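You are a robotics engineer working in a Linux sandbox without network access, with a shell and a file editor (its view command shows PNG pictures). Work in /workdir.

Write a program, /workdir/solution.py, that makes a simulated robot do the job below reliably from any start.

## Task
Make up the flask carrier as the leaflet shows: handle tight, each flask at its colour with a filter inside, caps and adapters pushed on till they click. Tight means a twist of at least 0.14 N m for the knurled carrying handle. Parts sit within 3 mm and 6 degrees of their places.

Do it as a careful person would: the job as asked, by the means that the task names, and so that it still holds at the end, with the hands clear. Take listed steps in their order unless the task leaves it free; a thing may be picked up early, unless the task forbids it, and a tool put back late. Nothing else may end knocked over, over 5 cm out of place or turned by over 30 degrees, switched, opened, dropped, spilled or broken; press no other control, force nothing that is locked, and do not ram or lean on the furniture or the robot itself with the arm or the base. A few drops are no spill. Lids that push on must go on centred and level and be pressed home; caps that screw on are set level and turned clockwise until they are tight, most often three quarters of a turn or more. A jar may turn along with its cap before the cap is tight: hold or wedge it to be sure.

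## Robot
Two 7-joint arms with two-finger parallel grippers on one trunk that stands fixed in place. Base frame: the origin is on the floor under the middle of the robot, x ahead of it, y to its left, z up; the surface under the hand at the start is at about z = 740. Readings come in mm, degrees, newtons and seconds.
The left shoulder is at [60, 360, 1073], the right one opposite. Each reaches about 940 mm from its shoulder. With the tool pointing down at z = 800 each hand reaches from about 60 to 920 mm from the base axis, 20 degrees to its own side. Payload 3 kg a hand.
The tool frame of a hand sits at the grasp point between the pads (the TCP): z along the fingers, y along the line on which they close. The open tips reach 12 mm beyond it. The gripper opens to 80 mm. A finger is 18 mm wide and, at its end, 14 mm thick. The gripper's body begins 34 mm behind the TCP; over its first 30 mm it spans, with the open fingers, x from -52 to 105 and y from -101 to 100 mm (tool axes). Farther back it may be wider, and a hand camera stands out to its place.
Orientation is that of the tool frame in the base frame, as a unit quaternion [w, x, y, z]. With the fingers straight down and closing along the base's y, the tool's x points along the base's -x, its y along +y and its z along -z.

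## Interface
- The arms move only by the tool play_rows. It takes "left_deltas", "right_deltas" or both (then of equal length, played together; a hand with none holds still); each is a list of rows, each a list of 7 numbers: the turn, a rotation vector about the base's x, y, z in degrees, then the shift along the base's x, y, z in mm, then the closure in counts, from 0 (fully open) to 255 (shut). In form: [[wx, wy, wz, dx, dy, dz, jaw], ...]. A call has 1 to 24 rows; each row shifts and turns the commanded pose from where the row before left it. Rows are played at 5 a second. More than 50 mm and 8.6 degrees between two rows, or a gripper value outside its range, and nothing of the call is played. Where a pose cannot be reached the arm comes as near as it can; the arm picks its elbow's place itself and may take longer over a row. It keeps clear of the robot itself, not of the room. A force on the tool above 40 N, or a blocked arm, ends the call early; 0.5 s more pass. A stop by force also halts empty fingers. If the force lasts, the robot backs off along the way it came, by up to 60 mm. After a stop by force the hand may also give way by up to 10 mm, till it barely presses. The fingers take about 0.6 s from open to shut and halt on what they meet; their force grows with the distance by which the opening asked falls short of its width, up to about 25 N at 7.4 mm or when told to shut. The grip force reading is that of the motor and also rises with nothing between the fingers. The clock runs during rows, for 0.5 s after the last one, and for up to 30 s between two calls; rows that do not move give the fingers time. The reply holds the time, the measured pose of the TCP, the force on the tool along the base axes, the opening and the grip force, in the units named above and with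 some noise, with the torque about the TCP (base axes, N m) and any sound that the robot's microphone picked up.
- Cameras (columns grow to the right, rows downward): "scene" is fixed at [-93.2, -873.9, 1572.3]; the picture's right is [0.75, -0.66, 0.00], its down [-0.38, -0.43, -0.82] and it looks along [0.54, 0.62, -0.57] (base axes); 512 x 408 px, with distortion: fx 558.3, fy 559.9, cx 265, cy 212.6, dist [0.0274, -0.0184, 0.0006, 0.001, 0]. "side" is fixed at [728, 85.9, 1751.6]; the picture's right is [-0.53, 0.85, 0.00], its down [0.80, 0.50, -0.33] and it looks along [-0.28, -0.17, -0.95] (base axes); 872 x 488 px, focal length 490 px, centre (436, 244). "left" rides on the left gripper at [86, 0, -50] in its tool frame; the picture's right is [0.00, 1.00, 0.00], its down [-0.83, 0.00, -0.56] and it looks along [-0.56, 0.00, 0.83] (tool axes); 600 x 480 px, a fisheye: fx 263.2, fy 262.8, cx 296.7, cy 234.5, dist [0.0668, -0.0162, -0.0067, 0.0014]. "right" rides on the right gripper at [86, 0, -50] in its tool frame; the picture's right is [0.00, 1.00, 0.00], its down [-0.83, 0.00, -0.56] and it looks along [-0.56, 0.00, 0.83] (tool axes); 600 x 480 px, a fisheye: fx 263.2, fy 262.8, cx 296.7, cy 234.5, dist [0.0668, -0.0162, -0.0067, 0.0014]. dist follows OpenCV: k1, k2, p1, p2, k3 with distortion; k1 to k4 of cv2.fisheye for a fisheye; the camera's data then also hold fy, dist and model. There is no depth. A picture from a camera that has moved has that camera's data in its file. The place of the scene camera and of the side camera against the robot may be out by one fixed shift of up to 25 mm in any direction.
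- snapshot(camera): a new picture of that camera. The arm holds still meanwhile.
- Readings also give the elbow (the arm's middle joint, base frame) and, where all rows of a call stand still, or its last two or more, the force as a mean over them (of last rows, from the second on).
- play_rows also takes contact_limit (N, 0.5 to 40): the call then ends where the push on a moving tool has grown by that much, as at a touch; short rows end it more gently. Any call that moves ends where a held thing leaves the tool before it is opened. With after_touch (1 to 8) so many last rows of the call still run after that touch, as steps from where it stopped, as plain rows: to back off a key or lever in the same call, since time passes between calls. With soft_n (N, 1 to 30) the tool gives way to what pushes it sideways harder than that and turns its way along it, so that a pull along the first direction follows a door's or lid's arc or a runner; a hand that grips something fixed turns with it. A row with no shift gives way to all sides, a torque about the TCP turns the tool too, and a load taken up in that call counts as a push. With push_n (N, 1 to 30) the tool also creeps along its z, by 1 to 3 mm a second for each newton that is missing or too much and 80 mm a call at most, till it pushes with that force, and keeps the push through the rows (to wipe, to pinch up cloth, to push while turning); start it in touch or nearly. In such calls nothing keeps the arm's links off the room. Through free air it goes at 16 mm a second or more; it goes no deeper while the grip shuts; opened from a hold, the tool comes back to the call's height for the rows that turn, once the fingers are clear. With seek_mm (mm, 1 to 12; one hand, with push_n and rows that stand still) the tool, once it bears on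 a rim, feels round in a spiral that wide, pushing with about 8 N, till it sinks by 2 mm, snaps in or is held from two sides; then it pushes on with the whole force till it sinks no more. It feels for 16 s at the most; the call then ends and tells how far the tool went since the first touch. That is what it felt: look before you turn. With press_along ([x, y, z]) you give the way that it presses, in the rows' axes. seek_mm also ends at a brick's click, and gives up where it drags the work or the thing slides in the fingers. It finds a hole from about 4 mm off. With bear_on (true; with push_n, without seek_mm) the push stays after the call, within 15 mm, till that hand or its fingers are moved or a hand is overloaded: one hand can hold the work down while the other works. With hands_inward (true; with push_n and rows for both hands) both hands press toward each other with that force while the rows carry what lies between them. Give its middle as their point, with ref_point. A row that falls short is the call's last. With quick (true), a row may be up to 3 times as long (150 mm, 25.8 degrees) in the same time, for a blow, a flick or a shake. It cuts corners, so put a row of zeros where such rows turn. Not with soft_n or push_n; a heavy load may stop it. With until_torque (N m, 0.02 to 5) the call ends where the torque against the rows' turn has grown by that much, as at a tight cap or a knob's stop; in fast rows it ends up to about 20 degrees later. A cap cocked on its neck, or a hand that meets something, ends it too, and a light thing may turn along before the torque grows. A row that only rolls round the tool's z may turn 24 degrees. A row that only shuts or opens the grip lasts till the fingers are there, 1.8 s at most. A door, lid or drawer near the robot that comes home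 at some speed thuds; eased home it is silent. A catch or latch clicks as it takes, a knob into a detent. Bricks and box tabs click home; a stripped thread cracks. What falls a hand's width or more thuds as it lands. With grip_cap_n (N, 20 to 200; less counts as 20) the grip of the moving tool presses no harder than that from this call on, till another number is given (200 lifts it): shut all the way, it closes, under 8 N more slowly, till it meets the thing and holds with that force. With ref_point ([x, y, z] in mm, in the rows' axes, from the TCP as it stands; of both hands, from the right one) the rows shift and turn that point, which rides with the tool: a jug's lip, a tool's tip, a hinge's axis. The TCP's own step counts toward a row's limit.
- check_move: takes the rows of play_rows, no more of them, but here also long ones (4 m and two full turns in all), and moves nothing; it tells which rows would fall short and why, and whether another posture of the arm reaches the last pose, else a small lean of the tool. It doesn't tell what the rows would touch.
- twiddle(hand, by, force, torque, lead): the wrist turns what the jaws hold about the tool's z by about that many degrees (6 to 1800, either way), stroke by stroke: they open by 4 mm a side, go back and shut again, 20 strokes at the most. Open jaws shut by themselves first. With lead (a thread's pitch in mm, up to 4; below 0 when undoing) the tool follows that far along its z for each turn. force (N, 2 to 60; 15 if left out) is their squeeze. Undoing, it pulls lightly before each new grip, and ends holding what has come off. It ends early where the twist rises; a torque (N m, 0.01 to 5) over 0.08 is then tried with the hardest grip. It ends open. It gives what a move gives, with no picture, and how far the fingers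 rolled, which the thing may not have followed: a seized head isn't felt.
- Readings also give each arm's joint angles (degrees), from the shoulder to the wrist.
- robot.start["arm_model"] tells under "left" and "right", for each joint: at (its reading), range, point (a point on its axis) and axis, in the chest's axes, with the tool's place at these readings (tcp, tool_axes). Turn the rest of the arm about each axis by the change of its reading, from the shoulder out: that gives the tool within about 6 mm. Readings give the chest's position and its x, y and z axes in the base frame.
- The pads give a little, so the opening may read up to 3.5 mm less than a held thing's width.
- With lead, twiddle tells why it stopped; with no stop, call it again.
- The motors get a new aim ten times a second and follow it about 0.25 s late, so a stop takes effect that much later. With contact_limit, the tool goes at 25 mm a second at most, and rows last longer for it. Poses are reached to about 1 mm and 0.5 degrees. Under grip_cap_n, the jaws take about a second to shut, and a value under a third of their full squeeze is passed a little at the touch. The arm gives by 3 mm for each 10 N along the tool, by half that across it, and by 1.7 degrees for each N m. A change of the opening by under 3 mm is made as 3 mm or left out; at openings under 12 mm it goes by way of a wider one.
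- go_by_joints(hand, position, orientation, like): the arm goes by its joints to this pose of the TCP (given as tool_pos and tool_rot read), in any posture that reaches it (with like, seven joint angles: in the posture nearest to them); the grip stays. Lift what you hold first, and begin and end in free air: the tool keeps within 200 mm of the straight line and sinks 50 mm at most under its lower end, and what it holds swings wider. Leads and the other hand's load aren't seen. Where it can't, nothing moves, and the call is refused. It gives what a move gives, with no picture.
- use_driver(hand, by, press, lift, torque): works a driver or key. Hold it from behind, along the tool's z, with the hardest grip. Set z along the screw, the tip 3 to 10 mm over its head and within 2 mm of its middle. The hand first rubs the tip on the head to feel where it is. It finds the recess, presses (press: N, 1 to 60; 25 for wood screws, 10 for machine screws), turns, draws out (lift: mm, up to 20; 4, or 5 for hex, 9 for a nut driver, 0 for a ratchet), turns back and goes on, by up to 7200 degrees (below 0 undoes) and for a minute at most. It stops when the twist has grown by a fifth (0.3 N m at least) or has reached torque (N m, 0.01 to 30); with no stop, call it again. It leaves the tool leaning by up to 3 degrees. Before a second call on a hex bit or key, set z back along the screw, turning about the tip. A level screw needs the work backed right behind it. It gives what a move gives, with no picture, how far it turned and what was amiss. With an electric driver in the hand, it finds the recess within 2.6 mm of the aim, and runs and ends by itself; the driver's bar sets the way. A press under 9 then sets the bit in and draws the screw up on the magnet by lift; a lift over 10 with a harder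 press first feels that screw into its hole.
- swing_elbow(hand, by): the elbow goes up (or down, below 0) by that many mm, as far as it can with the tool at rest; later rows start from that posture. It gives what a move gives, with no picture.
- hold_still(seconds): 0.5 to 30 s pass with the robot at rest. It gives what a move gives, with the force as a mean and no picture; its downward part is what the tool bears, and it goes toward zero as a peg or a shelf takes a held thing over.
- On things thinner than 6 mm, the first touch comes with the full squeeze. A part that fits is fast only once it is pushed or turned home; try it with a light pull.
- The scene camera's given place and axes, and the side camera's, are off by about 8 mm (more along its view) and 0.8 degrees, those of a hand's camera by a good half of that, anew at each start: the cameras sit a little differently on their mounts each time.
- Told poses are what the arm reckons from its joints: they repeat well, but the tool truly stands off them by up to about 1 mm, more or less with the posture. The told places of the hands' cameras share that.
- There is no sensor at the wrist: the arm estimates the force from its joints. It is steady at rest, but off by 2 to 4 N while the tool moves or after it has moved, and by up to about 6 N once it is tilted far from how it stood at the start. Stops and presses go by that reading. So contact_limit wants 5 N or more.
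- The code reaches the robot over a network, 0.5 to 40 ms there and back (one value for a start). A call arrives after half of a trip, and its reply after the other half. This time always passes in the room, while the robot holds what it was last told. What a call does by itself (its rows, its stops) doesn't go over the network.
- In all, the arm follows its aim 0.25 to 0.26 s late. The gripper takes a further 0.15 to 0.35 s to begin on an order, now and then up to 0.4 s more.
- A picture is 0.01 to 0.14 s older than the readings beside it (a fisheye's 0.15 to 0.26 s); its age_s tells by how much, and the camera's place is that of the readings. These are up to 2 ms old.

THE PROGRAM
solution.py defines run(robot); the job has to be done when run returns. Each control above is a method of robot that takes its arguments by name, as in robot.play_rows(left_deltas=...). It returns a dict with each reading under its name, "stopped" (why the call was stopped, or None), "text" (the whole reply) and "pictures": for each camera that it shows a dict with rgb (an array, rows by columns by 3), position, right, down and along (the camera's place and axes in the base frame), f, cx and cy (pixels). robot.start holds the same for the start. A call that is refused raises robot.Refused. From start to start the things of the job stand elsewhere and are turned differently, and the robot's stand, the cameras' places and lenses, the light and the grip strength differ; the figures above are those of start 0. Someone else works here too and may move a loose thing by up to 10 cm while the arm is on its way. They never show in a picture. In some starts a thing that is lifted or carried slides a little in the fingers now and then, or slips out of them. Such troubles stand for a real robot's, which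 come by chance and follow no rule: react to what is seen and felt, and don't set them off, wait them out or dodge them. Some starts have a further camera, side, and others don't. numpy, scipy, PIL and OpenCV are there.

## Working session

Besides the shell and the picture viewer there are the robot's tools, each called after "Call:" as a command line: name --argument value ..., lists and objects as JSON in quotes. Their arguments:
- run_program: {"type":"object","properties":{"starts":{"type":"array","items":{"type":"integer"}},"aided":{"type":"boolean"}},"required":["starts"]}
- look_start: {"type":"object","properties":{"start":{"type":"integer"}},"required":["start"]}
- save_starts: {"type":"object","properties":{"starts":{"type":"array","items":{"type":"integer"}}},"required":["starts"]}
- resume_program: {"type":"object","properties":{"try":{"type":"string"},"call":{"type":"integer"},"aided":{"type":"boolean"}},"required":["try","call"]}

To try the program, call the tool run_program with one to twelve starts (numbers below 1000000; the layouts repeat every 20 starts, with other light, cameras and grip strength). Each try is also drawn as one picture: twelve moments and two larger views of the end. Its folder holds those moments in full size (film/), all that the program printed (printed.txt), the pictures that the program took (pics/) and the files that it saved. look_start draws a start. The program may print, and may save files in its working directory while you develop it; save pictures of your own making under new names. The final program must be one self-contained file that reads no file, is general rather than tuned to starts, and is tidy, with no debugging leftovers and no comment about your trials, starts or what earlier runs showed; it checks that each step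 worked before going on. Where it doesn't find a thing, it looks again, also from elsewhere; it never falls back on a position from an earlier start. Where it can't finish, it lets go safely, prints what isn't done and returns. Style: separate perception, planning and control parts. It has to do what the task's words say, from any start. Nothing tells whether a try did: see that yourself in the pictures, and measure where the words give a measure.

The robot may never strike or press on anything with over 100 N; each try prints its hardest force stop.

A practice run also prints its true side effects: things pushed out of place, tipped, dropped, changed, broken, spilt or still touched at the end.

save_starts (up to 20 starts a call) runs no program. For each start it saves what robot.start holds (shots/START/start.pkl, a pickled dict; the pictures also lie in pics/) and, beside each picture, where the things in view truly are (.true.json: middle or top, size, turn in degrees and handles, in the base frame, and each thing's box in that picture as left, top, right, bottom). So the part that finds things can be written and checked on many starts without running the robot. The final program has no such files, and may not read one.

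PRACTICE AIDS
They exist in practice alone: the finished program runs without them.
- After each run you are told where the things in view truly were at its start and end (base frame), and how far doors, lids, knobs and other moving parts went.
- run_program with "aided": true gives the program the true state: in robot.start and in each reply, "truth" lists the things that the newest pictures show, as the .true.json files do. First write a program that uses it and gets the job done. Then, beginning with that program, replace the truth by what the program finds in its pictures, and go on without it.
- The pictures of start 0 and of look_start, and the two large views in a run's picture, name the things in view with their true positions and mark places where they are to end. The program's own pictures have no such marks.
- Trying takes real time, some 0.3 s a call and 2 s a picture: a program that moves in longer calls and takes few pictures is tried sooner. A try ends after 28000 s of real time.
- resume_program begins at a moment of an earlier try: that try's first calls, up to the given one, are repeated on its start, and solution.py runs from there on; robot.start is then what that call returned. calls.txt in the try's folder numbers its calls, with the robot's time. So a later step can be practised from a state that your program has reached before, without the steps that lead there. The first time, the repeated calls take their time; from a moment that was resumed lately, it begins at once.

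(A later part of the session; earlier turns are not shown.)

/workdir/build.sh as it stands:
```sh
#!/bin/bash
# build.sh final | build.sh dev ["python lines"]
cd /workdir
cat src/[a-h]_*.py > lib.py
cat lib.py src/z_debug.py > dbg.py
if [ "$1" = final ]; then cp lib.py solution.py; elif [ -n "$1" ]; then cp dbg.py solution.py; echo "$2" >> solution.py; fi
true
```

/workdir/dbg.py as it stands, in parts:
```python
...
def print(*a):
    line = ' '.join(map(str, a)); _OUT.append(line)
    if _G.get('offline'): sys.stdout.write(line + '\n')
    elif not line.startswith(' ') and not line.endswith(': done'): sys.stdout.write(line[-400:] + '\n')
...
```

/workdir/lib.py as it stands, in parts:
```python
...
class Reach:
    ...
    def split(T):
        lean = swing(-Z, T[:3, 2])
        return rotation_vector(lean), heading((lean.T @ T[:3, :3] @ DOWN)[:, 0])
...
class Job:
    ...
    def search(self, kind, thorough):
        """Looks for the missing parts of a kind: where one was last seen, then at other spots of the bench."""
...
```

```bash
cd /workdir; cat src/f_*.py; cat > unused.py <<'EOF'
import ast,re,collections
src=open('lib.py').read()
tree=ast.parse(src)
defs=[]
for n in ast.walk(tree):
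    if isinstance(n,(ast.FunctionDef,ast.ClassDef)): defs.append(n.name)
    if isinstance(n,(ast.Import,ast.ImportFrom)):
        for a in n.names: defs.append(a.asname or a.name)
for n in tree.body:
    if isinstance(n,ast.Assign):
        for t in n.targets:
            for m in ast.walk(t):
                if isinstance(m,ast.Name): defs.append(m.id)
uses=collections.Counter()
for n in ast.walk(tree):
    if isinstance(n,ast.Name) and isinstance(n.ctx,ast.Load): uses[n.id]+=1
    if isinstance(n,ast.Attribute) and isinstance(n.ctx,ast.Load): uses[n.attr]+=1
print('unused',[d for d in defs if uses[d]==0])
st={n.attr for n in ast.walk(tree) if isinstance(n,ast.Attribute) and isinstance(n.ctx,ast.Store)}
print('attrs stored only',[a for a in st if uses[a]==0])
for f in ast.walk(tree):
    if isinstance(f,ast.FunctionDef):
        stores={m.id for m in ast.walk(f) if isinstance(m,ast.Name) and isinstance(m.ctx,ast.Store)}|{a.arg for a in f.args.args}
        loads={m.id for m in ast.walk(f) if isinstance(m,ast.Name) and isinstance(m.ctx,ast.Load)}
        u=stores-loads-{'_','self'}
        if u: print(f.name,u)
print(sorted([(len(l),i+1) for i,l in enumerate(src.split('\n')) if len(l)>130],reverse=True))
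print([ (i+1,l) for i,l in enumerate(src.split('\n')) if re.search(r'print\(|open\(|truth|debug|trial|TODO',l)])
EOF
./build.sh; python3 unused.py
```

```text
# ======================================================================================
# Control
# ======================================================================================

STILL = np.zeros(6)  # a row that does not move
GIVE = 0.3  # mm by which the arm gives along the tool for each newton
TIGHT = 0.14  # N m
PINCH = 4.0  # mm by which the fingers are asked to close on a soft part; more would make it too oval to go on
PROBES = np.diff(np.vstack([0 * X] + [radius * spokes(Z, radius, 1.6) for radius in (1.5, 3.0, 4.5)]), axis=0)


class Setback(Exception):
    """A move or a step did not end as planned."""


class NoWay(Setback):
    """There is no clear way along which an arm gets to a pose."""


class Slip(Setback):
    """A part has slipped out of the hand."""


class Bump(Setback):
    """A move was stopped because the hand ran into something."""


class Link:
    """The robot, with its newest readings."""

    def __init__(self, robot):
        self.robot, self.readings = robot, robot.start

    def call(self, control, **arguments):
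        try:
            self.readings = getattr(self.robot, control)(**arguments)
        except self.robot.Refused as refusal:
            raise Setback(f"the robot refused {control}: {refusal}") from refusal
        return self.readings["stopped"]


def rows_along(start, poses, stride):
    """Rows of turn and shift that lead from one pose through others, gently at both ends."""
    path = np.array([start, *poses])
    places, turns = path[:, :3, 3], Rotation.from_matrix(path[:, :3, :3])
    efforts = np.maximum(np.linalg.norm(np.diff(places, axis=0), axis=1) / stride,
                         np.degrees((turns[1:] * turns[:-1].inv()).magnitude()) / 7.5)
    marks = np.cumsum([0, *(efforts + 1e-6)])
    paces = np.ones(int(np.ceil(marks[-1] + 1.2)) if marks[-1] > 0.2 else 1)
    paces[[0, -1]] = 0.4
    stations = np.minimum(np.cumsum([0, *paces]) / paces.sum() * marks[-1], marks[-1])
    places = np.column_stack([np.interp(stations, marks, column) for column in places.T])
    turns = Slerp(marks, turns)(stations)
    return list(np.hstack([(turns[1:] * turns[:-1].inv()).as_rotvec(degrees=True), np.diff(places, axis=0)]))


class Arm:
    """One arm with its hand and its camera. While it holds a part, held is that part's pose in the tool frame."""

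    def __init__(self, link, side):
        start = link.readings
        self.link, self.side = link, side
        self.reach = Reach(side, start["arm_model"][side], np.array(start["chest position"]))
        self.camera = Camera(start["pictures"][side])
        self.jaw, self.easy_posture = 0, self.reading("joint angles").tolist()
        self.part = self.grip = self.held = None

    def reading(self, name):
        return np.array(self.link.readings[f"{self.side}_{name}"], float)

    @property
    def pose(self):
        return pose(self.reading("tool_pos"), Rotation.from_quat(np.roll(self.reading("tool_rot"), -1)).as_matrix())

    @property
    def opening(self):
        return float(self.reading("gripper_width"))

    @property
    def slack(self):
        """Whether the fingers have got to an opening at which they should bear on a part, and feel nothing."""
        return self.jaw < 255 and self.reading("finger_force") < 1.5

    def look(self):
        picture = self.link.robot.snapshot(camera=self.side)["pictures"][self.side]
        return View(self.camera, picture, self.pose, self.opening)

    def play(self, steps, **options):
        """Plays rows of turn and shift, and keeps track of the part in the hand. Gives why they were stopped, or None."""
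        for first in range(0, len(steps), 24):
            rows = [[*map(float, step), self.jaw] for step in steps[first:first + 24]]
            stopped = self.link.call("play_rows", **{self.side + "_deltas": rows}, **options)
            if self.part:
                self.part.pose = self.pose @ self.held
                if stopped:
                    self.link.call("hold_still", seconds=0.8)
                if self.slack:
                    self.shut()
                if self.opening < 0.5 * self.grip.width:
                    self.part = None
                    raise Slip("the part slipped out of the hand")
            if stopped:
                return stopped
        return None

    def can_follow(self, legs):
        """Whether the robot reckons that the arm, as it stands now, gets along these legs."""
        path = [self.pose] + [T for leg in legs for T in leg[::-1 - len(leg) // 20][::-1]]
        rows = [[*map(float, (*rotation_vector(B[:3, :3] @ A[:3, :3].T), *(B - A)[:3, 3])), self.jaw]
                for A, B in zip(path, path[1:])]
        return f"{self.side} hand would fall short" not in self.link.robot.check_move(**{self.side + "_deltas": rows})

    def unwind(self, end):
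        """Rises to the height of a pose in free air, and goes there by its joints, into an easy posture."""
        self.play(rows_along(self.pose, [shifted(self.pose, (end[2, 3] - self.pose[2, 3]) * Z)], 35.0) + [STILL])
        self.link.call("go_by_joints", hand=self.side, position=end[:3, 3].tolist(), like=self.easy_posture,
                       orientation=np.roll(Rotation.from_matrix(end[:3, :3]).as_quat(), 1).tolist())
        self.play([STILL])

    def follow(self, legs, stride=45.0):
        """Goes along legs, each a list of poses, and makes sure that the last pose is reached."""
        stride, start, end, steps = min(stride, 35.0) if self.part else stride, self.pose, legs[-1][-1], []
        for leg in legs:
            if not close(start, leg[-1], 0.2, 0.1):
                steps += rows_along(start, leg, stride)
                start = leg[-1]
        stopped = self.play(steps + [STILL])
        if not stopped and not close(self.pose, end, 3, 1.5):
            stopped = self.play(rows_along(self.pose, [end], 15.0) + [STILL])
        if stopped and "left the tool" not in stopped:
            raise Bump(f"the {self.side} hand ran into something")
        if stopped or not close(self.pose, end, 3, 1.5):
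            raise Setback(f"the {self.side} arm did not get there: {stopped or 'it fell short'}")

    def move(self, end, stride=25.0):
        self.follow([[end]], stride)

    def settle(self, end):
        """Goes to a pose close by, as exactly as the arm can."""
        for _ in range(3):
            if not close(self.pose, end, 0.45, 0.25):
                self.move(end, 15.0)

    def creep(self, end):
        """Goes slowly to a pose, or till the hand touches something. Gives by how much it falls short."""
        way = unit(end[:3, 3] - self.pose[:3, 3])
        self.play(rows_along(self.pose, [end], 8.0) + [STILL], contact_limit=8.0)
        return (end[:3, 3] - self.pose[:3, 3]) @ way

    def set_jaws(self, opening):
        """Asks for an opening; the fingers follow during the next rows."""
        self.jaw = int(round(255 * (1 - min(opening, 80.0) / 80)))

    def shut(self, opening=0.0):
        """Shuts the fingers to an opening, and all the way if they feel nothing there."""
        self.set_jaws(opening)
        if self.play([STILL] * 3):
            self.play([STILL] * 3)
        if self.slack:
            self.shut()

    def let_go(self, opening):
        self.part = None
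        self.set_jaws(opening)
        self.play([STILL] * 3)

    def take(self, part, grasp):
        """From the standoff, goes round a part and shuts the fingers on it."""
        standoff = backed(grasp.tool, STANDOFF)
        self.set_jaws(grasp.opening)
        self.move(standoff)
        self.move(backed(grasp.tool, 28.0))
        self.settle(backed(grasp.tool, 28.0))
        short = self.creep(grasp.tool)
        end = backed(grasp.tool, short) if short > 1.2 else grasp.tool
        if short < 2.5:
            self.move(end)
            self.shut(grasp.grip.width - PINCH if part.kind.soft else 0.0)
            if (-9.0 if part.kind.soft else -5.0) < self.opening - grasp.grip.width < 3.5:
                self.part, self.grip, self.held = part, grasp.grip, inverse(end) @ part.pose
                return
        found = f"the fingers shut to {self.opening:.0f} mm" if short < 2.5 else f"the hand touched {short:.0f} mm early"
        self.let_go(grasp.opening)
        self.move(standoff)
        raise Setback(found)

    def slide(self, tool, steps):
        """From the standoff, sets the shut fingertips on a part and slides it by some level steps. Gives how far it went."""
        self.move(backed(tool, STANDOFF))
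        self.move(backed(tool, 14.0))
        self.creep(tool)
        on_top, start = self.creep(shifted(self.pose, -9 * Z)) > 1, self.pose
        for first in range(0, len(steps), 3):
            rows = [STILL] * 2 + [np.array([0, 0, 0, *step / 2]) for step in steps[first:first + 3] for _ in range(2)]
            on_top = on_top and not self.play(rows, push_n=8.0, press_along=[0, 0, -1], contact_limit=18.0)
            on_top = on_top and self.pose[2, 3] > tool[2, 3] - 11
        way = (self.pose - start)[:3, 3] * (1, 1, 0)
        self.move(shifted(self.pose, 8 * Z), 8.0)
        self.move(backed(self.pose, STANDOFF))
        return way

    def feel(self, *shifts):
        """Goes by some small shifts. Gives the upward force on the tool there."""
        self.play([np.array([0, 0, 0, *shift]) for shift in shifts] + [STILL, STILL])
        return self.reading("mean force")[2]

    def lower(self, depth, entry, lowest, force):
        """Feeds the held part step by step toward its seat, which lies so deep below.

        It ends where the part is as low as asked or bears with the force asked. Where the part fails to enter, it is
        lifted and tried at spots ever farther round. Gives the height over the seat, whether the part clicked
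        there, and the load, which is then taken off again.
        """
        seat, clicked, probes = self.pose[2, 3] - depth, False, list(PROBES)
        unloaded, load = self.feel(-1.5 * Z), 0.0
        for _ in range(60 + len(probes)):
            height = self.pose[2, 3] - seat
            entering = height > entry - 4
            bears = load > min(force, 8.0 if entering else 14.0 if clicked else force)
            if height < lowest + 0.4 or (bears and not (entering and probes)):
                break
            if bears:
                lift = GIVE * load + 2
                load = self.feel(lift * Z, 0 * Z, probes.pop(0), 0 * Z, -lift / 2 * Z, -lift / 2 * Z) - unloaded
            else:
                step = 1.2 if load > 7 or height < max(lowest, 0) + 4 else 2.0 if entering or load > 4 else 3.5
                load = self.feel(-min(step, height - lowest) * Z) - unloaded
            clicked |= "snap" in self.link.readings.get("heard", "") and self.pose[2, 3] - seat < 8
        if load > 3:
            self.feel(GIVE * (load - 2) * Z)
        return height, clicked, load

    def twist_felt(self, count, enough=np.inf):
        """The torque about the vertical during some small clockwise turns, which end early once it is high enough."""
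        readings = []
        while len(readings) < 3 or (len(readings) < count and np.mean(readings[-3:]) < enough):
            self.play([np.array([0, 0, -1.2, 0, 0, 0]), STILL])
            readings.append(self.reading("torque")[2])
        return np.mean(readings[-4:])

    def screw_down(self):
        """Turns the held handle clockwise till it bears well over the twist that counts as tight. True if it does."""
        opening, self.part = self.grip.width + 12, None
        for _ in range(4):
            if self.link.call("twiddle", hand=self.side, by=900, force=20, torque=0.2, lead=1.5):
                idle = self.twist_felt(5)
                self.shut()
                borne = self.twist_felt(8, idle + 2 * TIGHT) - idle
                self.let_go(opening)
                if borne > 1.5 * TIGHT:
                    return True
        return False


unused ['run', '__init__', '__init__', '__init__', '__init__', '__init__', '__init__', '__init__', '__init__', '__init__', '__init__', '__init__', '__init__', '__init__']
attrs stored only []
outline {'spacing', 'streaks', 'eye'}
__init__ {'side'}
[(133, 920), (131, 398)]
[(852, 'def best_of(trials, favours=itertools.repeat(1.0)):'), (854, '    return max(zip(trials, favours), key=lambda entry: entry[0][0] * entry[1])[0]'), (1024, '        trials = [self._refit(thing, thing.pose, views, (1.5, 1.5, *loosely), rough=False),'), (1026, '        merit, T = best_of(trials, (1.15, 1.0))'), (1040, '        others, hand, trials = self.things(thing), views[0].tool, []'), (1049, '            trials.append((quality(thing.shape, T, views, others), T))'), (1050, '        merit, T = best_of(trials, (1.2, 1.0, 0.9))'), (1063, '        others, trials, roll = self.things(thing), [], 6.0 if thing.kind is ADAPTER_KIND else 0.01'), (1071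, '            trials.append((quality(thing.shape, T, views, others), T))'), (1072, '        merit, T = best_of(trials, (1.25, 1.0, 1.0, 1.15))'), (1365, '            cramped = kind.presses and not thing.in_hole and not self.lies_open(thing, 0 * Z)'), (1500, '                if self.lies_open(thing, tried[-1]):'), (1512, '    def lies_open(self, thing, shift):'), (2283, '                print(f"{step_name(kind, colour)}: {setback}")'), (2299, '                    print(f"{step_name(*step)}: {flaw}")'), (2323, '                print(f"While taking the {arm.side} hand clear: {setback}")'), (2331, '        print(f"Stopping: {setback}")'), (2334, '    print("Not done: " + ", ".join(left) if left else "The carrier is made up.")')]
```

```bash
cd /workdir; cat src/e_*.py
```

```text
# ======================================================================================
# Planning
# ======================================================================================

SIDES = {"left": 1.0, "right": -1.0}
STANDOFF = 60.0  # a grasp is looked at from this far back along the tool
AT_EASE, AT_A_PINCH = 6.0, -3.0  # the least margins of reach: as a rule, and where there is no other way


class Reach:
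    """How far an arm's joints stay from their ends at a tool pose, in the best posture with the elbow up."""

    def __init__(self, side, model, chest):
        points, axes, tcp = np.array(model["point"]), np.array(model["axis"]), np.array(model["tcp"])
        tool_z, forearm = unit(tcp - points[6]), points[4] - points[3]
        self.shoulder = points[1] + chest
        self.upper, self.fore = np.linalg.norm(points[3] - points[1]), np.linalg.norm(forearm)
        self.kink = np.radians(angle_between(forearm, axes[4] * np.sign(axes[4] @ forearm)))
        self.length, self.offset = (tcp - points[5]) @ tool_z, np.linalg.norm(np.cross(tcp - points[5], tool_z))
        low, high = model["range"][6]
        rolls = np.tile(np.linspace(low, high, 42), 2)[:, None]  # each roll of the hand leaves two postures
        self.branch = np.repeat([-1, 1], 42)[:, None]
        self.rolls, self.roll_margin = np.radians(rolls) * np.sign(axes[6] @ tool_z), np.minimum(rolls - low, high - rolls)

    def solve(self, tools):
        """For poses of the tool: the margin in degrees (below 0 is out of reach), the wrist, its axis and the elbow."""
        def dot(a, b):
            return np.sum(a * b, axis=-1, keepdims=True)
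        x, y, z, tcp = (tools[:, None, :3, column] for column in range(4))
        out = np.sin(self.rolls) * y - np.cos(self.rolls) * x
        wrist = tcp - self.length * z - self.offset * out
        span = np.linalg.norm(wrist - self.shoulder, axis=-1, keepdims=True)
        along = (wrist - self.shoulder) / span
        dip = np.arccos(np.clip((span ** 2 + self.fore ** 2 - self.upper ** 2) / (2 * span * self.fore), -1, 1))
        share = np.cos(dip + self.kink) / np.hypot(dot(z, along), dot(out, along))
        bend = np.arctan2(dot(out, along), dot(z, along)) + self.branch * np.arccos(np.clip(share, -1, 1))
        forearm = np.cos(bend) * z + np.sin(bend) * out
        bulge = unit(dot(forearm, along) * along - forearm)
        swivel = angle_between(bulge, Z - along[..., 2:] * along)[..., None]
        wring = angle_between(np.cross(out, z), np.cross(bulge, along))[..., None]
        margins = np.min(np.broadcast_arrays(
            self.roll_margin - swivel / 2, 95 - np.abs(wrap(np.degrees(bend), 62) - 62), 135 - wring, 70 - 1.5 * swivel,
            np.where(np.abs(share) > 1.02, -90, 90),
            (self.upper + self.fore - 12 - span) / 2 - swivel / 4, (span - 230) / 2 - swivel / 4), axis=0)[..., 0]
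        best = np.arange(len(tools)), np.argmax(np.minimum(margins, 40) - swivel[..., 0] / 10, axis=1)
        elbow = wrist - self.fore * (along * np.cos(dip) - bulge * np.sin(dip))
        return margins[best], wrist[best], np.cross(out, z)[best], elbow[best]

    def margin(self, *tools):
        return self.solve(np.array(tools))[0].min()

    def balls(self, tool):
        """Middles of balls of 65 mm radius: two across the wrist, and more along the forearm, which joins it from one side."""
        _, wrist, axis, elbow = (found[0] for found in self.solve(tool[None]))
        return np.linspace([wrist - 12 * axis, wrist + 78 * axis], [elbow, elbow], 5).reshape(-1, 3)[:-1]


def corners_of(boxes, grow=0.0):
    return np.array([[box.low - grow, box.high + grow] for box in boxes])


HAND_BULK = corners_of(HAND_BODY + [HAND_CAMERA], 2.0)
HAND_SKIN = np.vstack([box.skin(12.0) for box in HAND_BODY + [HAND_CAMERA]])


def hand_boxes(opening, swept=0.0):
    """The hand's boxes as pairs of corners; swept covers its way back along the tool too."""
    boxes = np.vstack([corners_of(fingers(opening)), HAND_BULK])
    boxes[:, 0, 2] -= swept
    return boxes


def hand_skin(tool, opening):
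    return apply(tool, np.vstack([HAND_SKIN] + [box.skin(4.0) for box in fingers(opening)]))


def lowest_point(boxes, T):
    return T[2, 3] + (boxes * T[2, :3]).min(axis=1).sum(axis=1).min()


def gap(boxes, T, cloud, bench=True):
    """The least distance (at most 30) from boxes at a pose to a cloud of points and to the bench."""
    local, least = (cloud - T[:3, 3]) @ T[:3, :3], 30.0
    local = local[((local > boxes[:, 0].min(axis=0) - least) & (local < boxes[:, 1].max(axis=0) + least)).all(axis=1)]
    if len(local):
        outside = np.maximum(boxes[:, 0, None] - local, local - boxes[:, 1, None])
        least = min(least, (np.linalg.norm(np.maximum(outside, 0), axis=2) + np.minimum(outside.max(axis=2), 0)).min())
    return min(least, lowest_point(boxes, T) - TABLE_Z) if bench else least


def sight_gap(eye, target, cloud):
    """How near the points of a cloud come to the line of sight, short of the target's own surroundings."""
    way, length = unit(target - eye), np.linalg.norm(target - eye)
    offsets = cloud[np.linalg.norm(cloud - target, axis=1) > 35] - eye
    return np.linalg.norm(offsets - np.clip(offsets @ way, 0, length - 35)[:, None] * way, axis=1).min(initial=np.inf)


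def backed(tool, distance):
    return shifted(tool, -distance * tool[:3, 2])


def between(start, end, count, laps=0):
    """Poses from start to end: the lean of the tool and its turn round the vertical change evenly."""
    def split(T):
        lean = swing(-Z, T[:3, 2])
        return rotation_vector(lean), heading((lean.T @ T[:3, :3] @ DOWN)[:, 0])
    (lean0, yaw0), (lean1, yaw1) = split(start), split(end)
    yaw = wrap(yaw1 - yaw0)
    yaw -= 360 * laps * np.sign(yaw)
    return [pose(start[:3, 3] + part * (end[:3, 3] - start[:3, 3]),
                 turn(lean0 + part * (lean1 - lean0), 1.0) @ turn(Z, yaw0 + part * yaw) @ DOWN)
            for part in np.linspace(0, 1, count + 1)[1:]]


@dataclass
class Grasp:
    side: str
    grip: Grip
    tool: np.ndarray  # the tool's pose in the base frame
    opening: float
    cost: float


# The costs of the detours that may follow a grasp.
HANDING_COST, MOVING_COST, HANDING_TWICE_COST, SLIDING_COST, VAGUE_COST = 10.0, 26.0, 32.0, 36.0, 70.0


class Planner:
    """Chooses grasps, viewpoints and ways that the arms reach and that keep clear of the things."""

    def __init__(self, scene, arms):
        self.scene, self.arms = scene, arms
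        self.shunned = []  # tool poses at which a grasp has failed, or that an arm did not get to

    def distrust(self, *tools):
        """The cost of trying poses like those that have failed."""
        return 8.0 * sum(close(tool, failed, 80, 18) for tool in tools for failed in self.shunned)

    def cloud(self, *without):
        return np.vstack([np.empty((0, 3))] + [thing.skin for thing in self.scene.things(*without)])

    def other_arm(self, side):
        """Points on the other arm's hand and forearm."""
        arm = self.arms[other(side)]
        ball = 65 * unit(Box((-1, 1), (-1, 1), (-1, 1)).skin(0.6))
        return np.vstack([hand_skin(arm.pose, arm.opening)] + [middle + ball for middle in arm.reach.balls(arm.pose)])

    def room(self, side, tool, boxes, cloud):
        """The least distance from a hand and its forearm to a cloud and to the bench.

        The arm picks its own posture, so it counts as a tight fit if the wrist would touch when swung round the tool.
        """
        def clearance(balls):
            high = cloud[cloud[:, 2] > balls[:, 2].min() - 100]
            return min(np.linalg.norm(high - balls[:, None], axis=2).min(initial=np.inf), balls[:, 2].min() - TABLE_Z) - 65
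        forearm = self.arms[side].reach.balls(tool)
        swung = np.vstack([apply(tool @ pose(R=turn(Z, angle)) @ inverse(tool), forearm[:2]) for angle in (-40, 40)])
        return min(gap(boxes, tool, cloud), clearance(forearm), max(clearance(swung), 1.5))

    def _ranked(self, side, tools, costs, judge, present=None, least=AT_EASE, most=np.inf):
        """Those of some tool poses that are in reach by the least margin and that the judge lets pass, the cheapest first.

        The judge gets a pose's index and gives None, or a further cost with a finding. Yields the whole cost and that
        finding, as long as it is below the most. Turning away from the present pose, or else from facing ahead, costs too.
        """
        reach, tools = self.arms[side].reach, np.array(tools).reshape(-1, 4, 4)
        leans = angle_between(tools[:, :3, 2], -Z)
        chosen, queue = np.flatnonzero(leans < 65), []
        if len(chosen):
            margins = np.minimum(reach.solve(tools[chosen])[0], reach.solve(pose(70 * Z) @ tools[chosen])[0])
            for i, margin in zip(chosen[margins > least], margins[margins > least]):
                ahead = turn(Z, heading(tools[i, :3, 3] - reach.shoulder)) @ DOWN if present is None else present[:3, :3]
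                turned = np.degrees(np.arccos(np.clip((np.sum(tools[i, :3, :3] * ahead) - 1) / 2, -1, 1)))
                cost = costs[i] + (leans[i] / 30) ** 2 + max(0, 35 - margin) / 8 + max(0, 14 - margin)
                cost += turned / (90 if present is None else 25)
                heapq.heappush(queue, (cost, i, None))
        while queue and queue[0][0] < most:
            cost, i, verdict = heapq.heappop(queue)
            if verdict:
                yield cost, verdict[1]
            elif verdict := judge(i):
                heapq.heappush(queue, (cost + verdict[0] + self.distrust(tools[i]), i, verdict))

    def grasps(self, side, thing, grips, present=None, least=AT_EASE, most=np.inf):
        """The grasps on a part as it lies, the best first. Grips is a dict of the grips to try with a cost for each."""
        own, cloud = thing.skin, self.cloud(thing)
        cloud = cloud[np.linalg.norm(cloud - thing.middle, axis=1) < 450]
        near = cloud[np.linalg.norm(cloud - thing.middle, axis=1) < 130]
        options = [(grip, tool) for grip in grips for tool in grip.tools(thing.pose)]

        def judge(i):
            grip, tool = options[i]
            shut, verdicts = corners_of(fingers(grip.width + 1)), []
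            if gap(shut, tool, near) < 0.5 or gap(shut, tool, own, False) < -1.8 or gap(HAND_BULK, tool, cloud[::5]) < -0.5:
                return None
            lifted = min(gap(hand_boxes(grip.width), shifted(tool, rise * Z), cloud) for rise in (15, 35, 60))
            for play in grip.plays:
                boxes = hand_boxes(grip.width + play, STANDOFF)
                room = min(lifted, self.room(side, backed(tool, 4.0), boxes, cloud))
                if room > -0.5 and gap(boxes, tool, near) > -0.5 and gap(boxes, tool, own, False) > 0.5:
                    verdicts.append((60 / (room + 1.5) ** 2 + (grip.plays[0] - play) / 4, (grip, tool, grip.width + play)))
                    if room > 4:
                        break
            return min(verdicts, key=lambda verdict: verdict[0], default=None)

        costs = [grip.cost + grips[grip] for grip, _ in options]
        for cost, finding in self._ranked(side, [tool for _, tool in options], costs, judge, present, least, most):
            yield Grasp(side, *finding, cost)

    def seating(self, side, kind, colour, held, width, present=None, least=AT_A_PINCH):
        """The cost and the best tool pose at which a part held like this (its pose in the tool frame) is seated.

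        A round part keeps the heading that it has at the present pose of the tool, if that is given.
        """
        cloud, goal = self.cloud(*self.scene.stack(colour)), self.scene.goal(kind, colour)
        spins = [0.0] if kind is ADAPTER_KIND else np.arange(0.0, 360, 15)
        if present is not None and kind is not ADAPTER_KIND:
            now = present @ held
            spins = [heading((swing(now[:3, 2], Z) @ now[:3, :3])[:, 0]) - heading(goal[:3, 0])]
        tools = [goal @ pose(R=turn(Z, spin)) @ inverse(held) for spin in spins]

        def judge(i):
            room = min([self.room(side, tools[i], hand_boxes(width + 9, STANDOFF), cloud)]
                       + [gap(hand_boxes(width), shifted(tools[i], rise * Z), cloud) for rise in (15, 35, 60)])
            sight = sight_gap(apply(tools[i], HAND_CAMERA_AT) + (kind.entry + 12) * Z, goal[:3, 3] + kind.entry * Z, cloud)
            return (10 / room + max(0, 30 - sight) / 6, tools[i]) if room > 1 else None

        return next(self._ranked(side, tools, np.zeros(len(tools)), judge, present, least), None)

    def seatable(self, kind, colour):
        """For each hand, the grips with which it can seat a part, with the costs of that."""
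        for least in (AT_EASE, AT_A_PINCH + 3):
            found = {side: {grip: seating[0] for grip in kind.seating_grips
                            if (seating := self.seating(side, kind, colour, inverse(grip.tools()[0]), grip.width, None, least))}
                     for side in SIDES}
            if any(found.values()):
                break
        return found

    def retaking(self, thing, colour, sides=tuple(SIDES), present=None):
        """The best grasp on a part in its place with which it can be set straight there, or None."""
        def straightens(grasp):
            return self.seating(grasp.side, thing.kind, colour, inverse(grasp.tool) @ thing.pose, grasp.grip.width, grasp.tool)
        seatable = self.seatable(thing.kind, colour)
        grasps = [next(filter(straightens, self.grasps(side, thing, seatable[side], present, AT_A_PINCH)), None)
                  for side in sides]
        return min(filter(None, grasps), key=lambda grasp: grasp.cost, default=None)

    def plan(self, thing, seatable, sides=tuple(SIDES), present=None, final=False):
        """The grasp that best brings a loose part on toward its place, or None.

        The part may go there straight or by way of the other hand. Unless final, it may also be laid in the open to be
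        taken anew, go to the other hand and back, or be slid out of a narrow place.
        """
        kind, best, most = thing.kind, None, np.inf
        every_grip, passing_grips = dict.fromkeys(kind.grips, 0.0), dict.fromkeys(kind.passing_grips, 0.0)

        def can_hand_over(grasp):
            return self.handing(grasp.side, thing, inverse(grasp.tool) @ thing.pose, grasp.grip, seatable[other(grasp.side)])

        def can_hand_twice(grasp):
            return self.handing(grasp.side, thing, inverse(grasp.tool) @ thing.pose, grasp.grip, passing_grips)

        def can_move(grasp):
            return self.setting_down(grasp.side, thing, inverse(grasp.tool) @ thing.pose, grasp.grip, seatable)

        def can_slide(grasp):
            return self.sliding(grasp.side, thing, grasp.tool)

        def can_loosen(grasp):
            return self.loosening(grasp.side, thing, grasp.tool)

        ways = [(0.0, side, seatable[side], None, 1) for side in sides]
        ways += [(HANDING_COST + min(seatable[other(side)].values()), side, passing_grips, can_hand_over, 20)
                 for side in sides if seatable[other(side)]]
        if not final:
            cramped = kind.presses and not thing.in_hole and not self.lies_open(thing, 0 * Z)
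            presses = dict.fromkeys(kind.presses if cramped else (), 0.0)
            ways += [(MOVING_COST, side, every_grip, can_move, 6) for side in sides]
            ways += [(HANDING_TWICE_COST, side, every_grip, can_hand_twice, 12) for side in sides if seatable[side]]
            ways += [(SLIDING_COST, side, presses, can_slide, 12) for side in sides]
            ways += [(VAGUE_COST, side, every_grip, None, 1) for side in sides]
            ways += [(VAGUE_COST + 10, side, presses, can_loosen, 12) for side in sides]
        for detour, side, grips, works, tries in ways:
            grasps = self.grasps(side, thing, grips, present, most=most - detour)
            for grasp in itertools.islice(grasps, tries * (detour < most)):
                if works is None or works(grasp) is not None:
                    grasp.cost += detour
                    best, most = grasp, grasp.cost
                    break
        return best

    def handing(self, side, thing, held, grip, new_grips):
        """The giving hand's pose and the other hand's grasp for a hand-over to one of some grips (with costs), or None."""
        taker, options, cloud = other(side), [], self.cloud(thing)
        giver = inverse(held)  # all is first worked out in the part's frame
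        giver_skin = np.vstack([hand_skin(backed(giver, back), grip.width + 10) for back in (0, 25)])
        for new_grip in sorted(new_grips, key=lambda new: new.cost + new_grips[new])[:8]:
            for tool in new_grip.tools():
                room = gap(hand_boxes(new_grip.width + 14, STANDOFF), tool, giver_skin, False)
                if room > 2.5 and angle_between(tool[:3, 2], giver[:3, 2]) > 55:
                    options += [(new_grip.cost + new_grips[new_grip] + 10 / room + cost, new_grip, T @ giver, T @ tool)
                                for cost, T in self._meetings(side, giver, tool)]
        for cost, new_grip, giving, taking in sorted(options, key=lambda option: option[0] + self.distrust(*option[2:]))[:40]:
            apart = np.linalg.norm(self.arms[side].reach.balls(giving)[:, None] - self.arms[taker].reach.balls(taking), axis=2)
            if apart.min() > 170 and min(gap(hand_boxes(40), T, cloud) for T in (giving, taking)) > 20:
                return giving, Grasp(taker, new_grip, taking, new_grip.width + 14, cost)
        return None

    def _meetings(self, side, giver, taker):
        """Poses of the part over the bench, with their costs, at which both hands reach it, each from its own side."""
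        place = np.array([max(500.0, self.scene.bench()[0, 0] + 70), 0.0, 1020.0])
        inward = unit(SIDES[side] * (taker[:3, 2] - giver[:3, 2]))
        onward = unit(taker[:3, 2] + giver[:3, 2] + 0.01 * giver[:3, 0])
        onward = unit(onward - onward @ inward * inward)
        own = np.column_stack([np.cross(onward, inward), inward, -onward])
        turns = [turn(Z, yaw) @ turn(Y, -pitch) @ own.T for yaw in (-30, 0, 30) for pitch in (-40, -20, 0, 20, 40)]
        poses = np.array([pose(place - R @ taker[:3, 3], R) for R in turns])
        margins = np.minimum(self.arms[side].reach.solve(poses @ giver)[0], self.arms[other(side)].reach.solve(poses @ taker)[0])
        return [(max(0, 50 - margin) / 6, T) for margin, T in zip(margins, poses) if margin > 10]

    def open_places(self, cloud):
        """Points, well apart, on free stretches of the bench among the fixtures and on the tray, with how free they are."""
        scene = self.scene
        places = scene.resting_places(scene.bench() + ((50, 0), (-70, 0)), 10.0)
        free = np.zeros(len(places))
        for level in (TABLE_Z, TABLE_Z + SHEET):
            here = places[:, 2] == level
            others = np.vstack([places[~here], cloud[cloud[:, 2] > level + 1]] + [thing.skin for thing in [scene.mat] if thing])
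            free[here] = np.minimum(cKDTree(others[:, :2]).query(places[here, :2])[0], 80)
        kept = []
        for i in np.argsort(-free):
            if free[i] > 35 and all(np.linalg.norm(places[i] - places[j]) > 70 for j in kept):
                kept.append(i)
        return places[kept], free[kept]

    def setting_down(self, side, thing, held, grip, seatable=None, anyhow=False):
        """The tool pose at which a held part lies in the open, so that it can go on from there if seatable is given.

        With anyhow it is stood there just as it hangs, even if it will topple.
        """
        cloud, rest, options, costs = self.cloud(thing), DOWN @ held[:3, :3], [], []
        if not anyhow and thing.kind.rests[0] is UPRIGHT and abs(rest[2, 2]) > 0.6:
            rest = swing(rest[:, 2] * np.sign(rest[2, 2]), Z) @ rest
        elif not anyhow:
            rest = toppled(thing.shape, pose(R=rest), lambda points: 0.0)[:3, :3]
        boxes, (places, frees) = hand_boxes(grip.width + 18), self.open_places(cloud)
        shoulders = np.array([arm.reach.shoulder for arm in self.arms.values()])
        for (spot, place), R in itertools.product(enumerate(places), yaws(45)):
            T = resting_on(thing.shape, R @ rest, place)
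            drop = 1 + max(0.0, place[2] - lowest_point(boxes, T @ inverse(held)))
            if drop < 12:
                options.append((spot, T, shifted(T @ inverse(held), drop * Z)))
                costs.append((80 - frees[spot]) / 10 + np.linalg.norm(shoulders - place, axis=1).max() / 100 + drop)
        tries = np.zeros(len(places))

        def judge(i):
            spot, T, tool = options[i]
            laid = Thing(thing.shape, T, thing.kind)
            around = cloud[cloud[:, 2] > laid.skin[:, 2].min()]
            if tries[spot] > 2 or tries.sum() > 20 or np.linalg.norm(laid.skin - thing.skin, axis=1).max() < 20:
                return None
            if len(around) and cKDTree(laid.skin).query(around, distance_upper_bound=10)[0].min() < 10:
                return None
            if self.room(side, backed(tool, 5.0), hand_boxes(grip.width + 18, STANDOFF), around) < 4:
                return None
            tries[spot] += 1
            return (0.0, tool) if seatable is None or self.plan(laid, seatable, final=True) else None

        best = next(self._ranked(side, [tool for *_, tool in options], costs, judge), None)

    def slides(self, side, thing, tool):
        """Yields the ways along which a part that is pressed at this tool pose can be slid, the easiest first.

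        Each has its cost, the room round the part at its end, and its level steps.
        """
        scene, cloud, skin, boxes = self.scene, self.cloud(thing), thing.skin[::3], hand_boxes(1.0)
        cloud = cloud[np.linalg.norm(cloud - thing.middle, axis=1) < 500]
        tree, tall = cKDTree(cloud[cloud[:, 2] > skin[:, 2].min() + 1]), cloud[cloud[:, 2] > TABLE_Z + SHEET + 1]

        def buried(shift):
            return sum(other.holds(skin + shift + 2.5 * Z).sum() for other in scene.things(thing)
                       if np.linalg.norm(other.middle - thing.middle - shift) < other.shape.reach + thing.shape.reach)

        def room(shift):
            return min(gap(boxes, shifted(tool, shift - sunk * Z), tall, False) for sunk in (0, SHEET))

        def passable(shift):
            return (scene.overhang(skin + shift) <= overhang and self.arms[side].reach.margin(shifted(tool, shift)) > -1
                    and room(shift) > least_room and buried(shift) <= most_buried)

        least_room, most_buried, overhang = min(4.0, room(0 * Z) - 0.5), buried(0 * Z), scene.overhang(skin)
        queue, seen = [(0.0, (0, 0), np.empty((0, 3)))], {(0, 0)}
        while queue:
            cost, cell, steps = heapq.heappop(queue)
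            free = tree.query(skin + steps.sum(axis=0))[0].min()
            yield cost, free, steps
            for step in itertools.product((-1, 0, 1), repeat=2):
                onward, way = tuple(np.add(cell, step)), np.vstack([steps, (8.0 * step[0], 8.0 * step[1], 0)])
                if onward not in seen and np.hypot(*onward) < 30:
                    seen.add(onward)
                    if passable(way.sum(axis=0)):
                        heapq.heappush(queue, (cost + np.linalg.norm(way[-1]) * (1 + 12 / (free + 2)), onward, way))

    def sliding(self, side, thing, tool):
        """The level steps that slide a pressed part to where it can be gripped, or None."""
        tried = [0 * Z]
        for cost, free, steps in self.slides(side, thing, tool):
            if free > max(12, 42 - cost / 15) and np.linalg.norm(tried - steps.sum(axis=0), axis=1).min() > 24:
                tried.append(steps.sum(axis=0))
                if self.lies_open(thing, tried[-1]):
                    return steps
                if len(tried) > 12:
                    break
        return None

    def loosening(self, side, thing, tool):
        """The level steps that slide a pressed part to where it has the most room, or None if that is hardly more."""
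        ways = list(itertools.islice(self.slides(side, thing, tool), 300))
        _, free, steps = max(ways, key=lambda way: way[1] - way[0] / 40)
        return steps if free > ways[0][1] + 6 else None

    def lies_open(self, thing, shift):
        """Whether there would be ample room to grip a part after a level shift."""
        before, grips = thing.pose, dict.fromkeys(thing.kind.grips, 0.0)
        thing.pose = toppled(thing.shape, shifted(before, shift), self.scene.surface) if shift.any() else before
        found = any(next(self.grasps(side, thing, grips, most=9.0), None) for side in SIDES)
        thing.pose = before
        return found

    def viewpoint(self, side, target, distance, yaw, slant, lowest=0.0):
        """A tool pose from which the camera looks at a target about as asked, with a clear sight if it can be; or None."""
        cloud, arm = np.vstack([self.cloud(), self.other_arm(side)]), self.arms[side]
        tall = cloud[cloud[:, 2] > target[2] + 60]
        for clear, further, veer in itertools.product((22, 0), (0, 25, 50, 90, 140), (0, 25, -25, 50, -50)):
            R = turn(Z, yaw + veer) @ turn(Y, max(0.0, 22 - slant)) @ DOWN
            eye = target + (distance + further) * turn(Z, yaw + veer) @ turn(Y, -slant) @ Z
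            tool = pose(eye - R @ HAND_CAMERA_AT, R)
            if (tool[2, 3] >= lowest and sight_gap(eye, target, tall) >= clear and arm.reach.margin(tool) > 8
                    and self.room(side, tool, self._load(side), cloud) > 15):
                return tool
        return None

    def _load(self, side):
        """The boxes of a hand as it is now, with what it holds."""
        arm = self.arms[side]
        if arm.part is None:
            return hand_boxes(80.0)
        skins = [apply(arm.held, solid.skin(4.0)) for solid in arm.part.shape.solids]
        return np.vstack([hand_boxes(arm.opening), [[skin.min(axis=0), skin.max(axis=0)] for skin in skins]])

    @staticmethod
    def _from_under(tool, boxes, cloud):
        """The pose beside a given one from which the way up is clear: the same, unless something hangs over it."""
        best, most, need = tool, -np.inf, min(9.0, gap(boxes, tool, cloud, False) - 1)
        rises = np.arange(12, cloud[:, 2].max() - lowest_point(boxes, tool), 12)
        for aside in [0 * Z, *(length * way for length in (20, 45, 80) for way in spokes(Z, 1.0, 1.0))]:
            way = [*np.linspace(0.2 * aside, aside, 5), *(aside + rise * Z for rise in rises)]
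            room = min(gap(boxes, shifted(tool, shift), cloud, False) for shift in way)
            if room > most + 1 or room > need:
                best, most = shifted(tool, aside), room
            if room > need:
                break
        return best

    def routes(self, side, end, opening=None):
        """Clear ways, the hand turning one way round and then the other.

        Each has legs of poses: straight there, or aside, up, across, down and aside again. A long way passes over the
        height of all loose things, since they may have been moved.
        """
        arm = self.arms[side]
        start, things = arm.pose, self.cloud(arm.part)
        cloud = np.vstack([things, self.other_arm(side)])
        boxes = self._load(side) if arm.part or opening is None else np.vstack([hand_boxes(opening), hand_boxes(arm.opening)])
        ends = min(self.room(side, T, boxes, cloud) for T in (start, end))
        feet = [self._from_under(T, boxes, things) if len(things) else T for T in (start, end)]
        top, far = max(start[2, 3], end[2, 3]), np.linalg.norm((end - start)[:2, 3]) > 100
        floor = max((thing.skin[:, 2].max() for thing in self.scene.loose), default=TABLE_Z) if far else TABLE_Z
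        for laps in sorted((0, 1), key=lambda laps: -min(arm.reach.margin(*between(start, end, 24, laps)), 3.0)):
            for height in [None] + list(np.arange(top, max(top, 1130) + 1, 20)):
                over = [start, end] if height is None else [shifted(T, (height - T[2, 3]) * Z) for T in feet]
                count = 2 + int(np.linalg.norm(over[1][:3, 3] - over[0][:3, 3]) / 20
                                + np.linalg.norm(rotation_vector(end[:3, :3] @ start[:3, :3].T)) / 8) + 24 * laps
                across = between(*over, count, laps)
                need = min(14.0, ends - 1) if height is None and count < 5 else 14.0
                if all(min(lowest_point(boxes, T) - floor, self.room(side, T, boxes, cloud)) > need for T in across[:-1]):
                    yield [across] if height is None else [[feet[0]], [over[0]], across, [feet[1]], [end]]
                    break


def other(side):
    return "left" if side == "right" else "right"
```

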